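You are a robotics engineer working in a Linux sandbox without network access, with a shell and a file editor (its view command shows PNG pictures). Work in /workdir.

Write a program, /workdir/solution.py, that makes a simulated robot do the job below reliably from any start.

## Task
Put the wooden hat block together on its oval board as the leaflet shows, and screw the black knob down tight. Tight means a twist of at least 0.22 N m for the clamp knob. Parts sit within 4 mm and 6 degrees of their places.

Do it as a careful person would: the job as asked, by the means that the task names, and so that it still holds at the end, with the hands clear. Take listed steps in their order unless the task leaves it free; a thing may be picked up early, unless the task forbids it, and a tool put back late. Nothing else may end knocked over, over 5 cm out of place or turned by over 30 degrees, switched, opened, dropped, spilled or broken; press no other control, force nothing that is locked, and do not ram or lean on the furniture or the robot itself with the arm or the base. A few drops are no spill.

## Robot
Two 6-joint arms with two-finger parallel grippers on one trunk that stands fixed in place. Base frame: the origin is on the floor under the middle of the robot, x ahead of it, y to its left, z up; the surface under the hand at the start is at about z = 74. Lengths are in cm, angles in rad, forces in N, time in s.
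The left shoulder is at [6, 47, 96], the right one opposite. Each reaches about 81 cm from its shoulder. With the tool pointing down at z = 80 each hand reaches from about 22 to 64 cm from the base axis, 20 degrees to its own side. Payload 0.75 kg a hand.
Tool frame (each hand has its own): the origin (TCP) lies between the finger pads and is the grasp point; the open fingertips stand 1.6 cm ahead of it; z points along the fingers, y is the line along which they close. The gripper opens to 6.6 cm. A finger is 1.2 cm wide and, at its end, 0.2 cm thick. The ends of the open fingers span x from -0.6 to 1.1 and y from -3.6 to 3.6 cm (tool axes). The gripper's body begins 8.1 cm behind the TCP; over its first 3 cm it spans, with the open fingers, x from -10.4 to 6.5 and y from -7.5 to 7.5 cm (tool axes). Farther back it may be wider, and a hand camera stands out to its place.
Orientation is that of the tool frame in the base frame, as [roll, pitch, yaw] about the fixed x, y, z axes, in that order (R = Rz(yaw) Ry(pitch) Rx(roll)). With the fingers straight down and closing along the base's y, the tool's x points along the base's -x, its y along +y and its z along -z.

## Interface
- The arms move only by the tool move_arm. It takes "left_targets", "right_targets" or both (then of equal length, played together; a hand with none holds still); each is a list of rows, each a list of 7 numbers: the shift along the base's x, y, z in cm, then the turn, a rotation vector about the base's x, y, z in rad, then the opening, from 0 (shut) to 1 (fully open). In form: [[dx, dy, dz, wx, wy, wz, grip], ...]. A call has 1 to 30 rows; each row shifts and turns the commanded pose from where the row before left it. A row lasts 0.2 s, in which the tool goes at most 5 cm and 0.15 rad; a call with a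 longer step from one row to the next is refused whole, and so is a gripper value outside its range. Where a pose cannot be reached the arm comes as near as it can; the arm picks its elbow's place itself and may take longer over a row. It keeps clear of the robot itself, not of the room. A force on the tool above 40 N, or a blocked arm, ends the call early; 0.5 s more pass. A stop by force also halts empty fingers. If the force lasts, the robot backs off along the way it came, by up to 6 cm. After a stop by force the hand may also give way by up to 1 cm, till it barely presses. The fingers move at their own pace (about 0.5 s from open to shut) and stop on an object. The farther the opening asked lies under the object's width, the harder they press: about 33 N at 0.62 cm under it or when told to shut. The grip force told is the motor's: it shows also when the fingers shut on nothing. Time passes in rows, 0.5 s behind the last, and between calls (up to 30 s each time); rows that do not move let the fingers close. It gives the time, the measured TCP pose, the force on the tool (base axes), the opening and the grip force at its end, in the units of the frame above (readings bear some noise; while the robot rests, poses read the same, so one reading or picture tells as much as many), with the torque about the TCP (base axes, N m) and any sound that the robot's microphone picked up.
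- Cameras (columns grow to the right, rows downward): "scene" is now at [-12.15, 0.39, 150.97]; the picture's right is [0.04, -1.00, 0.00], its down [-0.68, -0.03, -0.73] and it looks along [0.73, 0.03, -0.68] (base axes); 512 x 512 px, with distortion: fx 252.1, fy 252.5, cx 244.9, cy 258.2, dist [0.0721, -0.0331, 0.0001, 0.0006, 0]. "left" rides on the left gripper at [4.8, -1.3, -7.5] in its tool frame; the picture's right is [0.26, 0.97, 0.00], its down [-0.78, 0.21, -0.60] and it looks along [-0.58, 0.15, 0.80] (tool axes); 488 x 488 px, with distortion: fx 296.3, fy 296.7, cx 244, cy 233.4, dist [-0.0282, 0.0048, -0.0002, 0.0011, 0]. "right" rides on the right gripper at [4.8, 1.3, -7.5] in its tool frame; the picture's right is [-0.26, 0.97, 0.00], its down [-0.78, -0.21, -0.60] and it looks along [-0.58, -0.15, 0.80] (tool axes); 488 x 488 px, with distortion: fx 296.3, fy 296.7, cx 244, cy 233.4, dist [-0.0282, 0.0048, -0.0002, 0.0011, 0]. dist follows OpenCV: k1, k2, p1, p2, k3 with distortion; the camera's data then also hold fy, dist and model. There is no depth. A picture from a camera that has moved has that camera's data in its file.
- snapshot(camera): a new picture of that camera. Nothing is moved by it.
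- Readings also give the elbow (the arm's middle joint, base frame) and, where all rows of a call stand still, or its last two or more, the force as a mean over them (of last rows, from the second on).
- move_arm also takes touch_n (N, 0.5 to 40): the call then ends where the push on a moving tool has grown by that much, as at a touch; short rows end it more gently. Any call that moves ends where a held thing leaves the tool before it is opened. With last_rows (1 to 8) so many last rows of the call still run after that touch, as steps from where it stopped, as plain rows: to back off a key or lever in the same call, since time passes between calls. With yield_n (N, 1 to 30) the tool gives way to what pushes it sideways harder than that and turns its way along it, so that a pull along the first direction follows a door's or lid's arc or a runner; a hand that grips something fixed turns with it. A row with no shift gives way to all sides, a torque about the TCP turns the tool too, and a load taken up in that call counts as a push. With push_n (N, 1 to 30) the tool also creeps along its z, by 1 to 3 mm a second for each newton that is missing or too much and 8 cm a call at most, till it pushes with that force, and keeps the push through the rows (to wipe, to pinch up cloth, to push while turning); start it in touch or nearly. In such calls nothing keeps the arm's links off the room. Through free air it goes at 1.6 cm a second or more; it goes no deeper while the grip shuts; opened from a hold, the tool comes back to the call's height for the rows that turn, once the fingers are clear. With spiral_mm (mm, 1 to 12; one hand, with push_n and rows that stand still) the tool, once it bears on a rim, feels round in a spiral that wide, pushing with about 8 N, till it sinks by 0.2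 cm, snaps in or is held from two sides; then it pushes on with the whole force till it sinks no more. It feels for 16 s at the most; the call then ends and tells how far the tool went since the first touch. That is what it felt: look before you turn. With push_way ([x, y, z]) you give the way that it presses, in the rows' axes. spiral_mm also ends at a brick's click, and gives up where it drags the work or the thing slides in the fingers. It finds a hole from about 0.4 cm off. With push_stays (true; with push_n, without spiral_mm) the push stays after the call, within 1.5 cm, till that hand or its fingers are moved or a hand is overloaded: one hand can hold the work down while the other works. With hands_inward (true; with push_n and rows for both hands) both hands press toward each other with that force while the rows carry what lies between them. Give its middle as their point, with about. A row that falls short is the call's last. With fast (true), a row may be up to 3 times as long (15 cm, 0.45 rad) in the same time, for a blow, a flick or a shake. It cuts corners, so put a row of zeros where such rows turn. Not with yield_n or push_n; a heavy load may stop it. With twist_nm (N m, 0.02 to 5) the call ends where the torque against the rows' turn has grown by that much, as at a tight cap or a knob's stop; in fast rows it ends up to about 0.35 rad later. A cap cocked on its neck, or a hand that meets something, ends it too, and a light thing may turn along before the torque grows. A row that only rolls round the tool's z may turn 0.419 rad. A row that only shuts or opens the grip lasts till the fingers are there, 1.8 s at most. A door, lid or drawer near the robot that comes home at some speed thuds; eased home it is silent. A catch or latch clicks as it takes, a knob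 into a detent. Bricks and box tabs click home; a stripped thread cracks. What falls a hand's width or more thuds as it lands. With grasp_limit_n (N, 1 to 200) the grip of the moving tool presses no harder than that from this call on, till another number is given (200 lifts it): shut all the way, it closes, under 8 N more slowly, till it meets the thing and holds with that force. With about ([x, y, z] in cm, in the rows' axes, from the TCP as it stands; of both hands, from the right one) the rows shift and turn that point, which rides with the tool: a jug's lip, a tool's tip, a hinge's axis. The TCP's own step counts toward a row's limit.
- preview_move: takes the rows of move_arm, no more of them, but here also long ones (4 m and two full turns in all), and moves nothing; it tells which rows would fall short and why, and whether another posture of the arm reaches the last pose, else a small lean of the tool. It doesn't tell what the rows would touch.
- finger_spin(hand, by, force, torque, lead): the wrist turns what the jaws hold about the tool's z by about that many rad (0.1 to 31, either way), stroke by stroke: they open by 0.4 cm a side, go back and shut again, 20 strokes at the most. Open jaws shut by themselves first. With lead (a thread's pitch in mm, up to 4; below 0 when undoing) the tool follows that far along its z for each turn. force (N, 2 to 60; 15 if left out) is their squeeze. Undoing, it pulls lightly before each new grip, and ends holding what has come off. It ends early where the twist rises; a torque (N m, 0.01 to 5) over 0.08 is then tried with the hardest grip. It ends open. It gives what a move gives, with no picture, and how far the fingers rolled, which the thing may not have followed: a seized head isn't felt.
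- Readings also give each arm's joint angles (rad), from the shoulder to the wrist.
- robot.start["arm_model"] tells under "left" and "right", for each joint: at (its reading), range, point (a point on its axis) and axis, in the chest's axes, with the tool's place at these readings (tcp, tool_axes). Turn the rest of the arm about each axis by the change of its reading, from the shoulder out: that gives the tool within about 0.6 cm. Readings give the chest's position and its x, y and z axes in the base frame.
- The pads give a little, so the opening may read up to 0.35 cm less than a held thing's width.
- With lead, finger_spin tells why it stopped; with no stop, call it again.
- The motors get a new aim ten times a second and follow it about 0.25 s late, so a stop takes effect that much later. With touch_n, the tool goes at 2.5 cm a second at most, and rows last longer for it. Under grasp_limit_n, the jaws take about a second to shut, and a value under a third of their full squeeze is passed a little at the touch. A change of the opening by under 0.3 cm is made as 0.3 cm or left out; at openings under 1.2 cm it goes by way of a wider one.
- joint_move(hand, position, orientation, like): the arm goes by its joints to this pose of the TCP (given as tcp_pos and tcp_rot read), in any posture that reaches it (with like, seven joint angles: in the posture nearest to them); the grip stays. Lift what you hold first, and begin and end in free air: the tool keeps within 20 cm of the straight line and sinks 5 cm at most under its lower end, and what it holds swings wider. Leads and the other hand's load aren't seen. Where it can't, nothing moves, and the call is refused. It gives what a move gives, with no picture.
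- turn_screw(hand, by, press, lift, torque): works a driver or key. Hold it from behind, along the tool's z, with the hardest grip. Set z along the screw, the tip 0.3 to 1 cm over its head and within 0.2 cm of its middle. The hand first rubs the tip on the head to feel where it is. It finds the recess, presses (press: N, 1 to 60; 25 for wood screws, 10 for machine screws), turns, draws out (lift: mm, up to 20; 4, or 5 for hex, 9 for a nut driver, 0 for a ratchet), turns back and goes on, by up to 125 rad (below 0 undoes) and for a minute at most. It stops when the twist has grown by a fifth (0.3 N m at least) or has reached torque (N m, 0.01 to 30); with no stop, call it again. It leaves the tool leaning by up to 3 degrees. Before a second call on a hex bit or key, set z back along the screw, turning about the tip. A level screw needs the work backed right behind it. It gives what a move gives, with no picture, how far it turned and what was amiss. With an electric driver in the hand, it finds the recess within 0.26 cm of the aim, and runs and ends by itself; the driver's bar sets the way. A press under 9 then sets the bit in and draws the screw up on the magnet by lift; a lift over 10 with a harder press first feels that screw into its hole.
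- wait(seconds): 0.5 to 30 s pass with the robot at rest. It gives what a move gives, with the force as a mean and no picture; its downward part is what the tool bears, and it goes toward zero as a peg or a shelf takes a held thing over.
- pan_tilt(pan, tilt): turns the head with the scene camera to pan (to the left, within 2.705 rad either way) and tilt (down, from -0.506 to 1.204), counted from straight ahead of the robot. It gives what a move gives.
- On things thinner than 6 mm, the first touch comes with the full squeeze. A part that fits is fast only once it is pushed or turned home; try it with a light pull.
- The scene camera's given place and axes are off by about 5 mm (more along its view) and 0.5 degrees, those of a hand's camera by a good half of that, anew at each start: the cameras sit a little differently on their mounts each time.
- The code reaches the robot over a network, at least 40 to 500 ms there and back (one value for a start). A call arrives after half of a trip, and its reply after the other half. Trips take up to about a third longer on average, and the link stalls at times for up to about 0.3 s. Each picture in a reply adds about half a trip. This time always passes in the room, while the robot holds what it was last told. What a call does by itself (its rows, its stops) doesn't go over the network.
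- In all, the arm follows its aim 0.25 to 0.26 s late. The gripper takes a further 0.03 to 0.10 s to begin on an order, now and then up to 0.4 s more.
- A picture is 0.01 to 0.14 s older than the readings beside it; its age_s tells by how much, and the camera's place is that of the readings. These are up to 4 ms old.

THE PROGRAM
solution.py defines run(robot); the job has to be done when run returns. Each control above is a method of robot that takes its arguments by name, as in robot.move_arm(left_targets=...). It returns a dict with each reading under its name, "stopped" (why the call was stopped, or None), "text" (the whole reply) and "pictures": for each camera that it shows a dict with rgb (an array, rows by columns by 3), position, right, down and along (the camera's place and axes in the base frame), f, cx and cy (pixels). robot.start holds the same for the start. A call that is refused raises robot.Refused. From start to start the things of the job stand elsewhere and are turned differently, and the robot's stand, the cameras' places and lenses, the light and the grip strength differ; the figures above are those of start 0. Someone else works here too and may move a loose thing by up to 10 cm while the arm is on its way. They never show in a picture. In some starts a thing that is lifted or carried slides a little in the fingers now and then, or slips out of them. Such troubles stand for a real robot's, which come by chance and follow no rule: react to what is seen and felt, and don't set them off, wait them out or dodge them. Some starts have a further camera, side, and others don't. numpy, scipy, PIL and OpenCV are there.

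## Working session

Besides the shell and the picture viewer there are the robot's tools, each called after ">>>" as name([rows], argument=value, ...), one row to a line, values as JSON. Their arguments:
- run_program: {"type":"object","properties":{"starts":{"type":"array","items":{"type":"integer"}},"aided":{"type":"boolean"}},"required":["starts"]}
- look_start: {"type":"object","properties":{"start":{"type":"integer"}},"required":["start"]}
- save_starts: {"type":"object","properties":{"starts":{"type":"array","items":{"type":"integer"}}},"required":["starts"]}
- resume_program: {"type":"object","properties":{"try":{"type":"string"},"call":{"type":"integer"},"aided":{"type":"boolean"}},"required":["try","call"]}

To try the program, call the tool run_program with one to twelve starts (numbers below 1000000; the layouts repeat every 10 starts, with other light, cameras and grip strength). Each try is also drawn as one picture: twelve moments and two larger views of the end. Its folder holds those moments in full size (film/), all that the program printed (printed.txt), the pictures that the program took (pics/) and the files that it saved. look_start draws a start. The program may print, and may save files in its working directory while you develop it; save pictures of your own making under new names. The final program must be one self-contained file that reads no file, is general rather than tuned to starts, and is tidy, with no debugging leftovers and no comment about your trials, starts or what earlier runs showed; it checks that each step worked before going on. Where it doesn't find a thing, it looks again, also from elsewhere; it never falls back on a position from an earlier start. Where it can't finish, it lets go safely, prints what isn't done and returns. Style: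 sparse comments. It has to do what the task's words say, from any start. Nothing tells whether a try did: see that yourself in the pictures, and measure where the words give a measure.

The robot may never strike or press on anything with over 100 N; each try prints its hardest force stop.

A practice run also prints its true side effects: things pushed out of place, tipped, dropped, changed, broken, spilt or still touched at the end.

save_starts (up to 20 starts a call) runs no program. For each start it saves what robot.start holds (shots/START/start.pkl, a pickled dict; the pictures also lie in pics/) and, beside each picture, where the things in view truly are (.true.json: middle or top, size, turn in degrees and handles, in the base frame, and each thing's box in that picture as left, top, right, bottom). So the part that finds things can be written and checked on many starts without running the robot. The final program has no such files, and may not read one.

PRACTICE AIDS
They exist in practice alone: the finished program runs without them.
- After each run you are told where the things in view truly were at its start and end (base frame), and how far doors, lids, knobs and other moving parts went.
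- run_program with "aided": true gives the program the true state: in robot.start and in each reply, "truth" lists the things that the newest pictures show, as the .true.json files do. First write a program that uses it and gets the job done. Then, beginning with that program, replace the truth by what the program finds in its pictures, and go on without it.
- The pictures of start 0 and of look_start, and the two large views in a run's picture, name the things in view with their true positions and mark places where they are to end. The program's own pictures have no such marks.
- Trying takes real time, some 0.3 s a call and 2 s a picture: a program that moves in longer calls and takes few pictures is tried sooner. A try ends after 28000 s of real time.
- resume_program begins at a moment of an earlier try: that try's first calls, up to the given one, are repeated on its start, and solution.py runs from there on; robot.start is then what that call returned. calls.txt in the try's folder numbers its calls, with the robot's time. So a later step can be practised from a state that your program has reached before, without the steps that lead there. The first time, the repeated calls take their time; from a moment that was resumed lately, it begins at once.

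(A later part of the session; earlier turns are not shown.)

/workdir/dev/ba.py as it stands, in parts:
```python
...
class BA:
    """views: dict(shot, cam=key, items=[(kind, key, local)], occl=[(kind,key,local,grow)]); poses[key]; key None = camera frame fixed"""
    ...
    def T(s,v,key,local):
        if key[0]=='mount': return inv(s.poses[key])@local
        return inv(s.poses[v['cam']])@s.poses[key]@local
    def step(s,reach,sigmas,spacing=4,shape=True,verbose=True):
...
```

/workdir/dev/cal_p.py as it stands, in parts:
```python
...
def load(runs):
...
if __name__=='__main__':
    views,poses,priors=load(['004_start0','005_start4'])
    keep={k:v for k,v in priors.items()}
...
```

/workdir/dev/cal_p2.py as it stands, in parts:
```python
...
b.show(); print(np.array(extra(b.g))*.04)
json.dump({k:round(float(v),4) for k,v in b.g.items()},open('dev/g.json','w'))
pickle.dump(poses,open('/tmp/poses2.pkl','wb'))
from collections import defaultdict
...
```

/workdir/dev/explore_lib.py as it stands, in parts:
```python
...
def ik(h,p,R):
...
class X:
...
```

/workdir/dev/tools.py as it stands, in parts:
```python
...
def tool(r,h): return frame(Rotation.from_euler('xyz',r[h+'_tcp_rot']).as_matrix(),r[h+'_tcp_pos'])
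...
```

View /tmp/a.png

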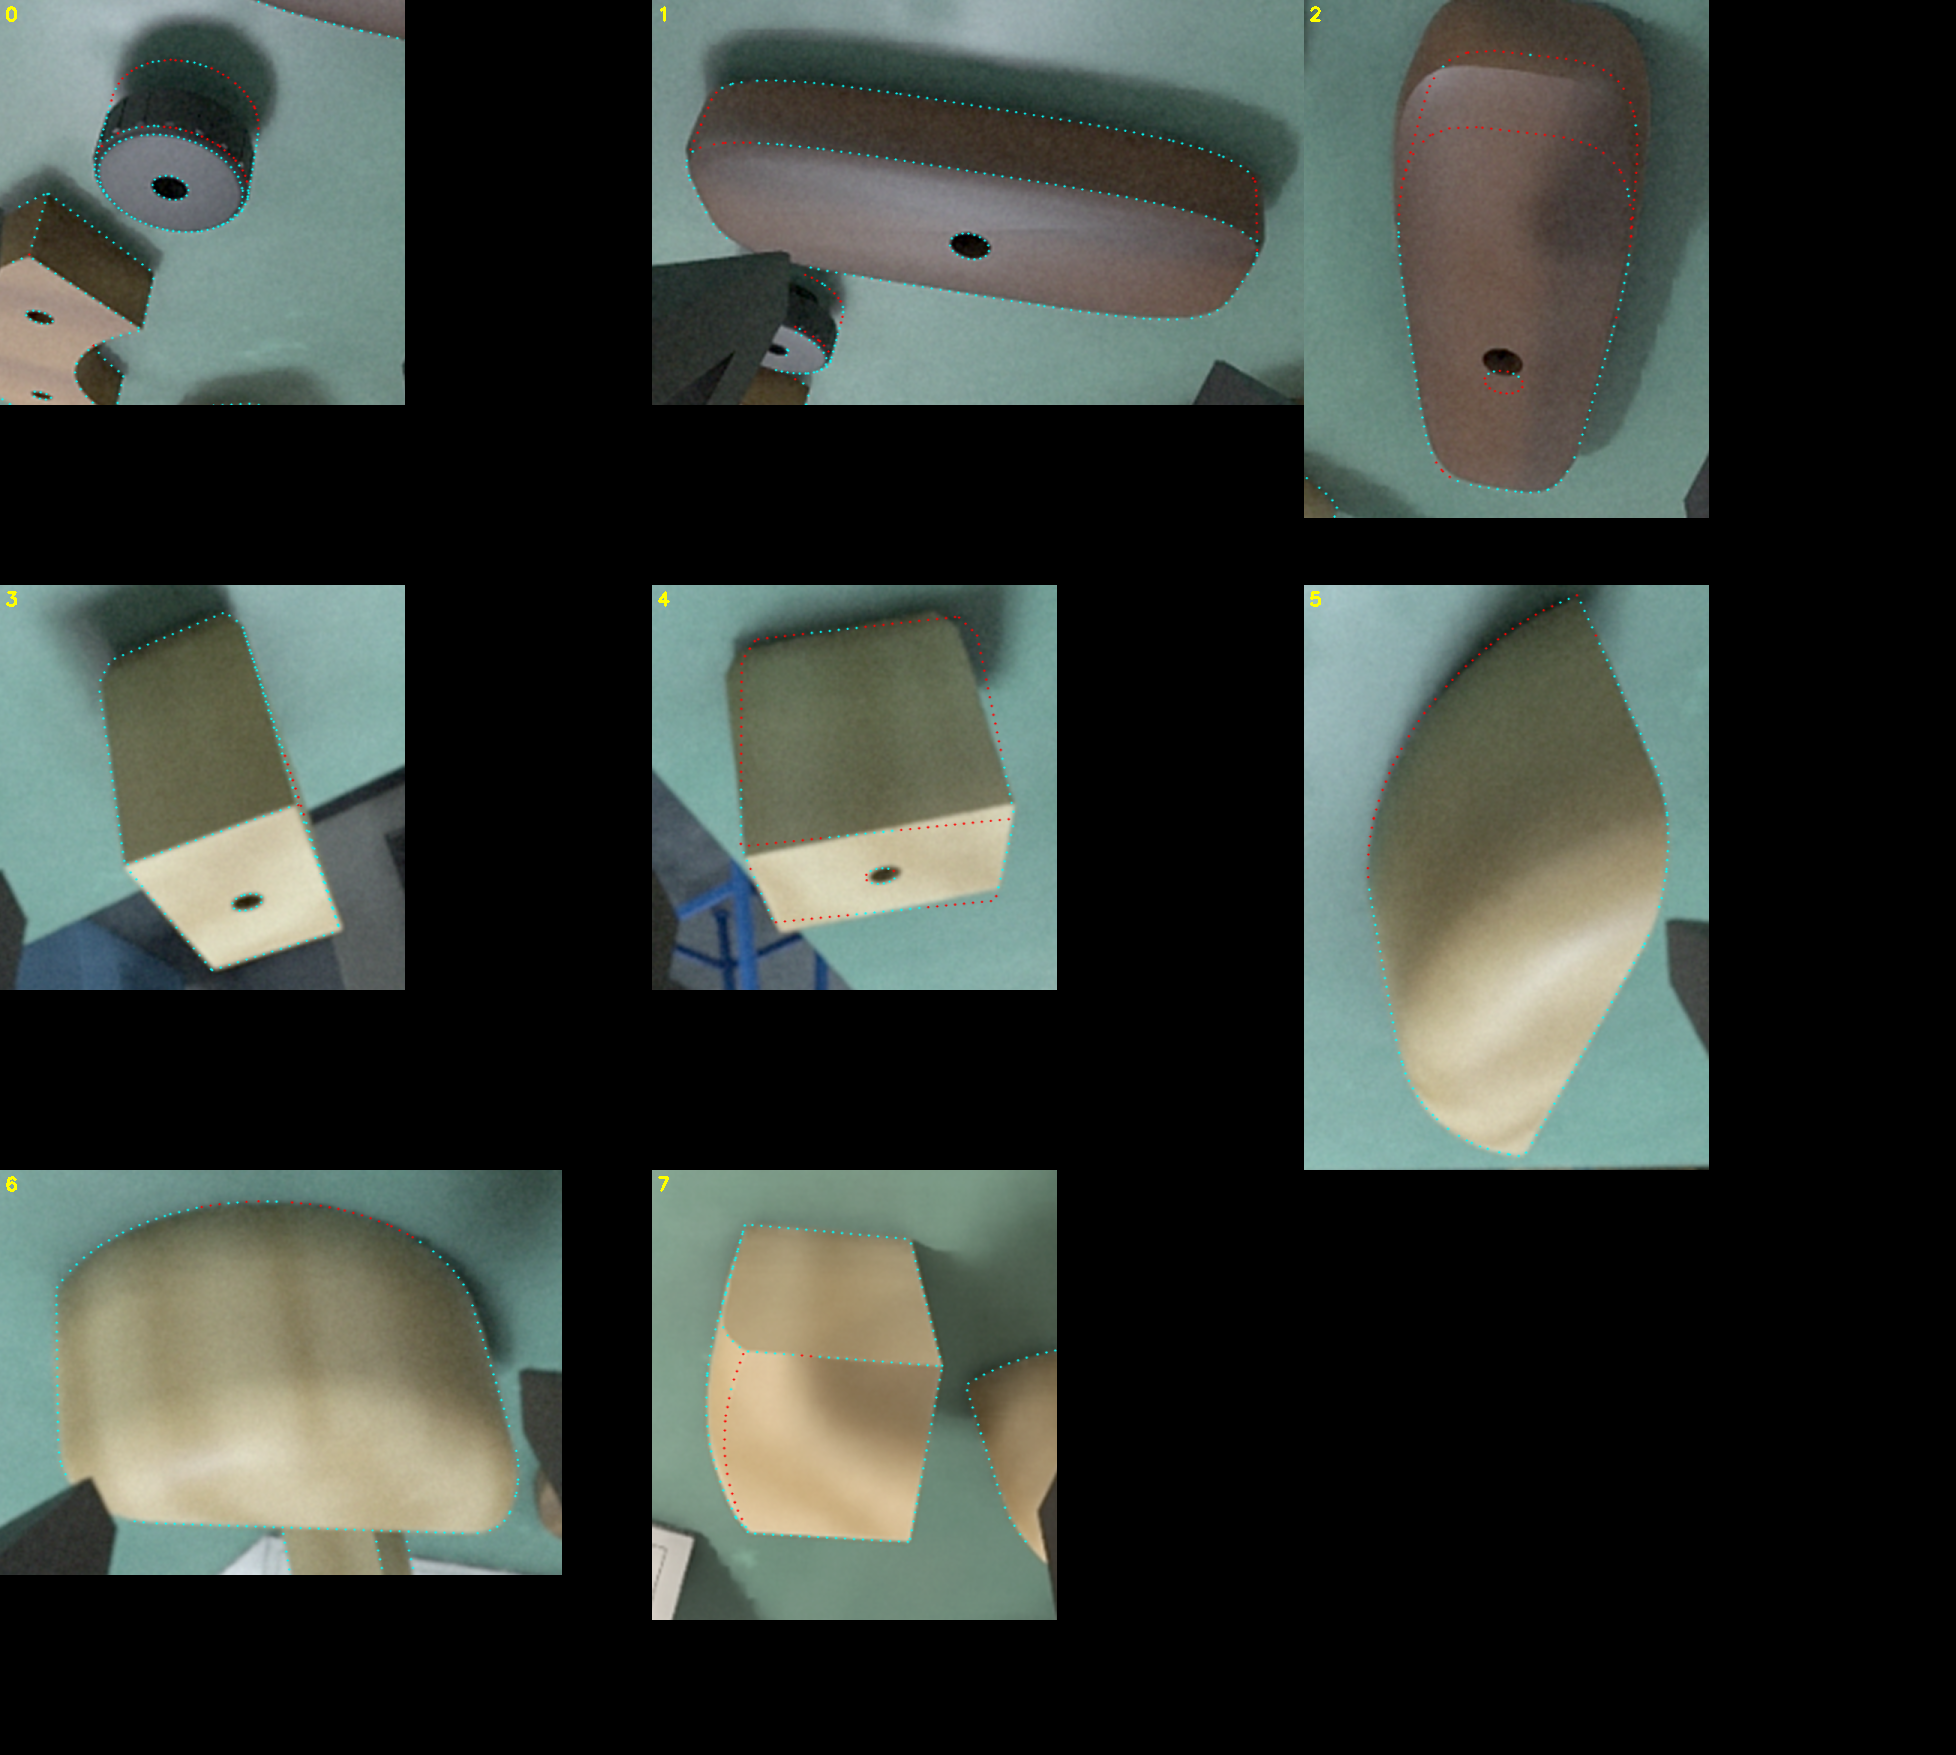

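```bash
cd /workdir; cat > dev/err.py <<'EOF'
from cal_p import *
import explore_lib as X, json
shapes.G.update(json.load(open('dev/g.json')))
views,poses,priors=load(['004_start0','005_start4'])
poses.update(pickle.load(open('/tmp/poses2.pkl','rb')))
b=BA(dict(shapes.G),[],views,poses,priors); b.step(5,[1,1])
keys=list(poses)
out=[]
for v in views:
    inl=np.concatenate([c['w'] for c in v['cs']]); i=keys.index(v['cam']); sd=b.sd[6*i:6*i+6]
    h=v['hand']; Tr=tool(v['r'],h); Tt=poses[v['cam']]@inv(poses[('mount',v['run'],h)])
    if inl.mean()<.72 or sd[:3].max()>0.06: continue
    d=gap(Tt,Tr); q=X.ik(h,Tr[:3,3],Tr[:3,:3]); q2=X.ik(h,Tt[:3,3],Tt[:3,:3])
    out.append((v['run'],h,q,Tr,Tt))
    print(v['run'][:3],h[0],'%2d'%v['k'],Tr[:3,3].round(0),q.round(1),'dp',d[:3].round(2),'dw',np.degrees(d[3:]).round(1),'tool',np.degrees(Tr[:3,:3].T@d[3:]).round(1),'dq',None if q2 is None else ((q2-q)*1000).round().astype(int))
pickle.dump(out,open('/tmp/err.pkl','wb'))
EOF
python3 dev/err.py | sed 's/  */ /g'
```

```text
n 43049 inl 0.932 rms 0.478
004 l 0 [51. 14. 92.] [-0.6 0.8 0.7 0. 1.6 2. ] dp [0.24 0.65 0.32] dw [-1.5 3.1 1.1] tool [ 0.3 -3.4 -1.1] dq [ 31 26 -59 -52 62 8]
004 l 1 [48. 16. 93.] [-0.6 0.6 1. 0. 1.5 1.4] dp [0.05 0.67 0.03] dw [-1.1 3.5 1.7] tool [ 2.8 -2.4 -1.6] dq [ 30 18 -33 -51 53 7]
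004 l 2 [45. 16. 93.] [-0.7 0.5 1.2 0. 1.4 0.7] dp [0.07 0.71 0.04] dw [-1.1 3.6 1.8] tool [ 3.8 -0.4 -1.8] dq [ 34 13 -22 -55 47 13]
004 l 3 [41. 13. 93.] [-0.8 0.5 1.3 0. 1.4 -0.1] dp [0.09 0.77 0.05] dw [-0.7 3.4 2. ] tool [ 2.8 2.2 -1.9] dq [ 33 8 -15 -51 41 10]
004 l 4 [40. 9. 93.] [-0.8 0.6 1.2 0. 1.4 -0.8] dp [0.18 0.77 0.08] dw [-0.3 3.5 1.8] tool [ 0.2 3.5 -1.7] dq [ 32 12 -23 -49 49 9]
004 l 5 [43. 5. 93.] [-0.9 0.8 0.8 0. 1.6 -1.6] dp [0.25 0.82 0.14] dw [-0.2 3.7 1.3] tool [-2.2 3. -1.2] dq [ 31 23 -46 -51 64 8]
004 l 6 [45. 52. 82.] [0.1 0.4 1.9 0. 0.8 1.6] dp [-0.04 0. -0.05] dw [-2.7 2.3 2.9] tool [ 2.5 -2.5 -3. ] dq [ 21 23 -37 -54 61 5]
004 l 16 [49. 55. 82.] [-0. 0.5 1.8 0.7 0.9 -2. ] dp [-0.41 0.58 -0.25] dw [-1.1 2.1 3.9] tool [-3.7 1.2 -2.4] dq [ 22 22 -40 -55 56 17]
004 r 18 [ 34. -12. 85.] [ 1. 0.8 1.1 -0.2 1.7 2.8] dp [-0.22 0.21 -0.19] dw [ 0.2 -2.2 -3.1] tool [-0.4 0.7 3.7] dq [ 7 -6 14 1 -20 72]
004 r 23 [ 30. -22. 88.] [ 0.8 0.2 1.9 -0. 1.1 -0.1] dp [-0.2 0.23 -0.09] dw [ 0.3 -1.3 -3.7] tool [ 0.2 -1.1 3.8] dq [ 10 -9 15 -2 -25 77]
004 r 28 [ 39. -26. 85.] [ 0.4 0.5 1.6 0.4 1.4 -2.5] dp [-0.03 -0.05 -0.08] dw [-1.4 -0.1 -3.5] tool [0.6 0.7 3.7] dq [ 0 -11 18 0 -23 62]
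004 r 30 [ 41. -17. 88.] [0.6 0.4 1.6 0.2 1.1 1.5] dp [-0.05 0.09 0.07] dw [ 0.1 -0.4 -3.7] tool [-0.9 -0.2 3.6] dq [ 4 -10 14 -2 -21 68]
004 r 35 [ 35. -26. 85.] [ 0.5 0. 2.4 0.7 0.3 -1.1] dp [-0.03 -0.22 0.2 ] dw [ 1.2 0.6 -4. ] tool [ 0.9 -0.6 4.1] dq [ 3 -14 14 1 -21 72]
004 r 39 [ 50. -24. 85.] [ 0.3 0.9 1. 0.4 1.7 -2.4] dp [-0.03 0.03 -0.09] dw [-1.3 -0. -3.5] tool [0.7 0.6 3.7] dq [ 0 -14 26 1 -27 60]
004 r 48 [ 42. -44. 92.] [ 0.2 0.1 2. -0.2 1.1 -1.5] dp [ 0.04 -0.05 0.09] dw [ 0.7 -1.5 -3.4] tool [ 1.1 -0.3 3.6] dq [ -5 -11 12 4 -20 56]
004 r 53 [ 51. -19. 92.] [0.5 0.7 1. 0.2 1.4 1.4] dp [-0.01 0.08 0.03] dw [-0.1 -0.6 -3.8] tool [-1. -0.5 3.7] dq [ 4 -15 26 -6 -30 67]
004 r 59 [ 52. -23. 91.] [ 0.5 0.7 1.1 -0.1 1.4 -1.2] dp [-0.1 0.16 -0.02] dw [ 0.7 -1.5 -3.5] tool [ 1. -0.4 3.7] dq [ 3 -16 28 0 -31 70]
004 r 60 [ 53. -30. 90.] [ 0.2 0.6 1.4 0.5 1.3 -1.8] dp [ 0.04 -0.19 0.06] dw [-0.1 1. -3.9] tool [ 1. -0. 3.9] dq [ -4 -12 19 6 -22 58]
004 r 61 [ 53. -22. 91.] [ 0.5 0.6 1.2 -0.1 1.3 -2.1] dp [-0.11 0.1 0.03] dw [ 0.9 -0.9 -3.5] tool [0.6 0.5 3.7] dq [ 3 -12 20 -2 -21 69]
005 l 20 [46. 13. 91.] [-0.6 0.6 1.2 -0.3 1.2 1.5] dp [ 0.02 0.48 -0.24] dw [2.7 1.9 0.7] tool [ 2.5 1.7 -1.5] dq [ 0 26 -44 28 63 -39]
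005 l 22 [40. 13. 91.] [-0.7 0.3 1.7 -0.3 0.9 0.8] dp [ 0.03 0.45 -0.31] dw [2.1 1.8 0.5] tool [ 1.2 2.4 -0.9] dq [ 4 19 -27 20 53 -26]
005 l 24 [35. 10. 91.] [-0.9 0.3 1.8 0.1 0.8 -0.2] dp [ 0.28 0.58 -0.17] dw [2. 0.8 1. ] tool [-1.1 2. -0.7] dq [ 7 12 -19 16 45 -16]
005 l 26 [32. 4. 91.] [-1.1 0.4 1.5 0.3 1. -1. ] dp [0.58 0.62 0.21] dw [ 1.8 -0.3 1.8] tool [-2.3 0.1 -1.1] dq [ 7 9 -23 18 47 -19]
005 l 27 [34. -2. 90.] [-1.2 0.8 0.8 0.3 1.5 -1.6] dp [0.54 0.59 0.45] dw [ 2. -0.7 2.5] tool [-2.2 -1.5 -2. ] dq [ 5 25 -56 23 68 -22]
005 r 29 [ 46. -13. 91.] [ 0.6 0.6 1.2 0.3 1.2 -1.5] dp [-0.14 -0.43 -0.45] dw [-2.9 -0.4 4.4] tool [-2.2 2.6 -4. ] dq [ 10 21 -30 -47 47 -44]
005 r 31 [ 40. -13. 91.] [ 0.7 0.3 1.7 0.3 0.9 -0.8] dp [-0.13 -0.35 -0.49] dw [-3. -0.7 4.8] tool [-0.4 2.8 -5. ] dq [ 8 16 -18 -44 37 -51]
005 r 33 [ 35. -10. 91.] [ 0.9 0.3 1.8 -0.1 0.8 0.2] dp [ 0.21 -0.41 -0.23] dw [-3.6 -1.3 4.4] tool [ 1.9 1.7 -5.3] dq [ 5 13 -17 -41 38 -60]
005 r 35 [32. -4. 91.] [ 1.1 0.4 1.5 -0.3 1. 1. ] dp [ 0.44 -0.4 0.06] dw [-3.7 -1.9 3.7] tool [ 2.7 -1.1 -4.8] dq [ 7 12 -16 -48 36 -53]
005 r 36 [33. 2. 90.] [ 1.2 0.8 0.9 -0.3 1.5 1.6] dp [ 0.37 -0.39 0.25] dw [-3.7 -1.8 2.7] tool [ 1.8 -3.1 -3.4] dq [ 10 21 -35 -53 48 -50]
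005 l 37 [59. 23. 87.] [-0.4 1.1 0.5 -0.1 1.7 1.6] dp [-0.29 0.49 -0.24] dw [3.3 2.3 2.1] tool [ 3.1 2. -2.5] dq None
005 l 38 [57. 23. 88.] [-0.4 0.8 0.9 -0.1 1.4 1. ] dp [ 0.04 0.4 -0.02] dw [2.8 1.7 1.6] tool [ 1. 3. -1.7] dq [ -5 40 -76 34 81 -42]
005 l 39 [56. 21. 88.] [-0.5 0.7 1.1 -0. 1.3 0.2] dp [ 0.17 0.42 -0.12] dw [2.5 1.9 1.5] tool [-0.9 3. -1.5] dq [ -1 41 -75 27 82 -35]
005 l 41 [56. 17. 86.] [-0.6 1. 0.7 0.1 1.5 -1.3] dp [ 0.99 -0.08 1.6 ] dw [ 1.1 -1.3 2.4] tool [-0.3 -1.6 -2.4] dq [ -2 66 -181 28 111 -31]
005 r 42 [ 60. -24. 88.] [ 0.4 1.1 0.3 0.1 1.8 -1.6] dp [-1.34 -0.72 -1.39] dw [-4.3 3. 2.6] tool [-4.8 2.7 -2. ] dq [ 15 -25 97 -54 8 -36]
005 r 43 [ 58. -24. 87.] [ 0.4 0.8 0.9 0.1 1.4 -1. ] dp [-0.12 -0.25 -0.13] dw [-3.6 0.6 3.5] tool [-0.3 3.7 -3.4] dq [ 15 29 -54 -54 61 -35]
005 r 46 [ 57. -18. 86.] [ 0.5 1. 0.7 -0.1 1.5 1.3] dp [0.82 0.18 1.51] dw [-2.3 -1.7 3. ] tool [ 0.4 -2.9 -3. ] dq [ 12 47 -138 -50 81 -50]
```

```bash
cd /workdir; ls; ls dev runs shots; wc -l dev/*.py; cat dev/vis.py
```

```text
dev
pics
runs
shots
solution.py
start0
dev:
ba.py
cal_f.py
cal_p.py
cal_p2.py
err.py
explore_lib.py
fric.py
g.json
kin0.py
shapes.py
sheet.py
tools.py
vis.py

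runs:
002_start1
003_start4
004_start0
005_start4

shots:
0
1
2
3
4
5
6
7
8
9
   68 dev/ba.py
   17 dev/cal_f.py
   35 dev/cal_p.py
   28 dev/cal_p2.py
   16 dev/err.py
   78 dev/explore_lib.py
   39 dev/fric.py
   18 dev/kin0.py
   80 dev/shapes.py
   13 dev/sheet.py
   15 dev/tools.py
  252 dev/vis.py
  659 total
import cv2
import numpy as np
from scipy.spatial import ConvexHull
from scipy.spatial.transform import Rotation

UP = np.array([0.0, 0.0, 1.0])


def rot(w):
    return cv2.Rodrigues(np.asarray(w, float))[0]


def turn_of(R):
    return Rotation.from_matrix(R).as_rotvec()


def rz(a):
    c, s = np.cos(a), np.sin(a)
    return np.array([[c, -s, 0], [s, c, 0], [0, 0, 1.0]])


def ry(a):
    c, s = np.cos(a), np.sin(a)
    return np.array([[c, 0, s], [0, 1.0, 0], [-s, 0, c]])


def frame(R=None, p=(0, 0, 0)):
    T = np.eye(4)
    if R is not None:
        T[:3, :3] = R
    T[:3, 3] = p
    return T


def inv(T):
    return frame(T[:3, :3].T, -T[:3, :3].T @ T[:3, 3])


def apply(T, P):
    return np.asarray(P) @ T[:3, :3].T + T[:3, 3]


def nudge(T, d):
    return frame(rot(d[3:]) @ T[:3, :3], T[:3, 3] + d[:3])


def gap(A, B):
    return np.r_[A[:3, 3] - B[:3, 3], turn_of(A[:3, :3] @ B[:3, :3].T)]


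def unit(v):
    return v / (np.linalg.norm(v, axis=-1, keepdims=True) + 1e-12)


def yaw_of(T):
    return np.arctan2(T[1, 0], T[0, 0])


def level(xy, z):
    xy = np.asarray(xy, float)
    return np.c_[xy, np.full(len(xy), z)]


def oval(a, b, t):
    return np.c_[a * np.cos(t), b * np.sin(t)]


def circle(r, at=(0, 0), n=16):
    return oval(r, r, np.arange(n) * 2 * np.pi / n) + at


class Shape:
    """Edges to match against pictures, and convex solids for hiding and collision."""

    def __init__(self):
        self.points, self.edges, self.solids, self.count = [], [], [], 0

    def _add(self, V, pairs, n1, n2, tag, crease=None):
        if crease is None:
            crease = np.sum(n1 * n2, 1) < 0.85
        self.edges.append(np.c_[np.asarray(pairs) + self.count, n1, n2, crease, np.full(len(pairs), tag)])
        self.points.append(V)
        self.count += len(V)

    def solid(self, V):
        hull = ConvexHull(V)
        planes = hull.equations[np.unique(hull.equations.round(4), axis=0, return_index=True)[1]]
        V = V[hull.vertices]
        mid = (V.min(0) + V.max(0)) / 2
        self.solids.append((planes, V, mid, np.linalg.norm(V - mid, axis=1).max()))
        return hull

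    def convex(self, V, tag=0):
        hull = self.solid(V)
        face, corner = np.nonzero(hull.neighbors > np.arange(len(hull.neighbors))[:, None])
        pairs = np.c_[hull.simplices[face, (corner + 1) % 3], hull.simplices[face, (corner + 2) % 3]]
        n1, n2 = hull.equations[face, :3], hull.equations[hull.neighbors[face, corner], :3]
        keep = np.sum(n1 * n2, 1) < 1 - 1e-7
        self._add(V, pairs[keep], n1[keep], n2[keep], tag)

    def prism(self, xy, z0, z1):
        n = len(xy)
        i = np.arange(n)
        j = (i + 1) % n
        d = xy[j] - xy
        side = unit(level(np.c_[d[:, 1], -d[:, 0]], 0))
        up = np.tile(UP, (n, 1))
        pairs = np.r_[np.c_[i, j], np.c_[i + n, j + n], np.c_[j, j + n]]
        self._add(np.r_[level(xy, z0), level(xy, z1)], pairs, np.r_[side, side, side], np.r_[-up, up, side[j]], 0)

    def hole(self, at, r, z, facing=1):
        i = np.arange(24)
        up = np.tile(UP * facing, (24, 1))
        self._add(level(circle(r, at, 24), z), np.c_[i, (i + 1) % 24], up, up, HOLE, np.ones(24))

    def done(self):
        self.V, E = np.vstack(self.points), np.vstack(self.edges)
        a, b = E[:, 0].astype(int), E[:, 1].astype(int)
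        cuts = np.ceil(np.linalg.norm(self.V[a] - self.V[b], axis=1) / 1.0 + 1e-6).astype(int)
        k = np.repeat(np.arange(len(E)), cuts)
        step = np.arange(len(k)) - np.repeat(np.cumsum(cuts) - cuts, cuts)
        self.a, self.b, self.f0, self.f1 = a[k], b[k], step / cuts[k], (step + 1) / cuts[k]
        d = self.V[self.b] - self.V[self.a]
        self.A, self.B = self.V[self.a] + d * self.f0[:, None], self.V[self.a] + d * self.f1[:, None]
        self.n1, self.n2, self.crease, self.tag = E[k, 2:5], E[k, 5:8], E[k, 8] > 0, E[k, 9].astype(int)
        return self


WOOD, HOLE, STEEL, BLACK = 0, 1, 2, 3


class Shot:
    def __init__(self, pic):
        self.rgb = pic["rgb"]
        self.img = cv2.GaussianBlur(self.rgb.astype(np.float32), (0, 0), 0.6)
        self.f = np.array([pic["f"], pic.get("fy", pic["f"])])
        self.c = np.array([pic["cx"], pic["cy"]])
        self.dist = np.asarray(pic.get("dist", np.zeros(5)), float)
        u, _, vt = np.linalg.svd(np.c_[pic["right"], pic["down"], pic["along"]])
        self.read = frame(u @ vt, pic["position"])
        self.T = self.read.copy()
        self.size = np.array(self.rgb.shape[1::-1])

    def pixels(self, P):
        z = np.maximum(P[..., 2], 0.05)
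        x, y = np.clip(P[..., 0] / z, -1.6, 1.6), np.clip(P[..., 1] / z, -1.6, 1.6)
        k1, k2, p1, p2, k3 = self.dist
        r = np.minimum(x * x + y * y, 2.4)
        g = 1 + r * (k1 + r * (k2 + r * k3))
        u = x * g + 2 * p1 * x * y + p2 * (r + 2 * x * x)
        v = y * g + 2 * p2 * x * y + p1 * (r + 2 * y * y)
        return np.stack([u, v], -1) * self.f + self.c

    def project(self, P):
        return self.pixels(apply(inv(self.T), P))

    def rays(self, uv):
        K = np.array([[self.f[0], 0, self.c[0]], [0, self.f[1], self.c[1]], [0, 0, 1]])
        xy = cv2.undistortPoints(np.asarray(uv, float).reshape(-1, 1, 2), K, self.dist)[:, 0]
        return level(xy, 1.0)

    def inside(self, uv, margin):
        return np.all((uv > margin) & (uv < self.size - 1 - margin), axis=-1)


def hidden(P, shape, T, grow):
    """Which camera-frame points lie behind a shape that has the pose T in the camera's frame."""
    back = inv(T)
    eye, Q = back[:3, 3], apply(back, P)
    D = Q - eye
    dd = np.sum(D * D, 1)
    out = np.zeros(len(P), bool)
    for planes, _, mid, radius in shape.solids:
        t = np.clip(D @ (mid - eye) / dd, 0, 1)
        near = np.nonzero(~out & (np.linalg.norm(eye + D * t[:, None] - mid, axis=1) < radius + grow + 0.1))[0]
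        if len(near):
            room = -(planes[:, :3] @ eye + planes[:, 3] - grow)
            rate = D[near] @ planes[:, :3].T
            t = room / np.where(np.abs(rate) < 1e-9, 1e-9, rate)
            enter = np.where(rate < -1e-9, t, 0).max(1)
            leave = np.where(rate >= -1e-9, t, 1).min(1)
            out[near] = np.maximum(enter, 0) < np.minimum(leave, 1)
    return out


def contour(shot, shape, T, others=(), spacing=4.0):
    """Evenly spaced points on the visible edges of a shape, with their outward picture normals."""
    view = inv(T)[:3, 3] - shape.A
    s1, s2 = np.sum(unit(view) * shape.n1, 1), np.sum(unit(view) * shape.n2, 1)
    rim = (s1 > 0) != (s2 > 0)
    k = np.nonzero(rim | (shape.crease & (s1 > 0) & (s2 > 0)))[0]
    A, B = apply(T, shape.A[k]), apply(T, shape.B[k])
    a, b = shot.pixels(A), shot.pixels(B)
    ok = (np.minimum(A[:, 2], B[:, 2]) > 1.0) & (shot.inside(a, 0) | shot.inside(b, 0))
    length = np.linalg.norm(b - a, axis=1) * ok * np.where(shape.tag[k] == WOOD, 1, 1.5)
    total = np.r_[0, np.cumsum(length)]
    at = np.arange(spacing / 2, total[-1], spacing)
    i = np.searchsorted(total, at) - 1
    f = ((at - total[i]) / length[i])[:, None]
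    P, tangent, k = A[i] + (B[i] - A[i]) * f, unit(b[i] - a[i]), k[i]
    uv = shot.pixels(P)
    keep = shot.inside(uv, 4) & ~hidden(P, shape, T, -0.04)
    for other, pose, grow in others:
        keep[keep] = ~hidden(P[keep], other, pose, grow)
    P, uv, tangent, k, f = P[keep], uv[keep], tangent[keep], k[keep], f[keep, 0]
    normal = np.c_[tangent[:, 1], -tangent[:, 0]]
    out = (shape.n1[k] + shape.n2[k]) @ T[:3, :3].T
    normal *= np.where(np.sum((shot.pixels(P + 0.01 * out) - uv) * normal, 1) < 0, -1, 1)[:, None]
    return dict(P=P, uv=uv, n=normal, rim=rim[k], tag=shape.tag[k], k=k, f=f, slant=np.minimum(s1, s2)[k])


def candidates(shot, c, reach):
    """Per contour point: offsets of the likeliest picture edges along its normal, and their merit."""
    uv, n = c["uv"], c["n"]
    d = np.arange(-reach - 4, reach + 5, dtype=np.float32)
    along = np.c_[-n[:, 1], n[:, 0]] * np.where(c["tag"] == WOOD, 1.3, 0.6)[:, None]
    line = uv[:, None] + d[None, :, None] * n[:, None]
    prof = 0
    for s in (-2, -1, 0, 1, 2):
        q = (line + s * along[:, None]).astype(np.float32)
        prof = prof + cv2.remap(shot.img, q[..., 0], q[..., 1], cv2.INTER_LINEAR, borderMode=cv2.BORDER_REPLICATE) / 5
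    g = prof[:, 2:] - prof[:, :-2]
    base = cv2.blur(prof, (7, 1))[:, 1:-1] + 6
    size = np.linalg.norm(base, axis=2)
    light = np.sum(g * base, 2) / size
    power = np.sqrt(light ** 2 + 9 * np.maximum(np.sum(g * g, 2) - light ** 2, 0))
    mid, lo, hi = power[:, 3:-3], power[:, 2:-4], power[:, 4:-2]
    peak = (mid > lo) & (mid >= hi)
    shift = 0.5 * (lo - hi) / np.minimum(lo - 2 * mid + hi, -1e-6)
    sharp = np.maximum(mid - 0.7 * np.minimum(power[:, :-6], power[:, 6:]), 0) / (size[:, 3:-3] + 60)
    merit = peak * sharp ** 2 / (sharp ** 2 + 0.06 ** 2)
    inner = prof[:, 2:-6]
    red = (inner[..., 0] - inner[..., 1]) / (inner[..., 0] + inner[..., 1] + 20)
    wooden = (c["tag"] == WOOD)[:, None]
    merit *= np.where(wooden, np.clip((red + 0.09) / 0.07, 0.05, 1), 1)
    best = np.argsort(-merit, axis=1)[:, :5]
    pick = lambda v: np.take_along_axis(v, best, 1)
    return pick(d[4:-4] + np.clip(shift, -0.5, 0.5)), pick(merit)


def match(offsets, merit, at, sigma):
    """Soft choice among the candidates near the predicted offset: aim and trust per point."""
    w = merit * np.exp(-0.5 * ((offsets - at[:, None]) / sigma) ** 2)
    total = w.sum(1)
    w2 = w * w
    return (w2 * offsets).sum(1) / (w2.sum(1) + 1e-12), total / (total + 0.25)


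def slopes(shot, P, n):
    """How far each point moves along its picture normal for a shift in the camera's frame."""
    uv = shot.pixels(P)
    return np.stack([np.sum((shot.pixels(P + 1e-3 * e) - uv) * n, 1) for e in np.eye(3)], 1) * 1e3
```

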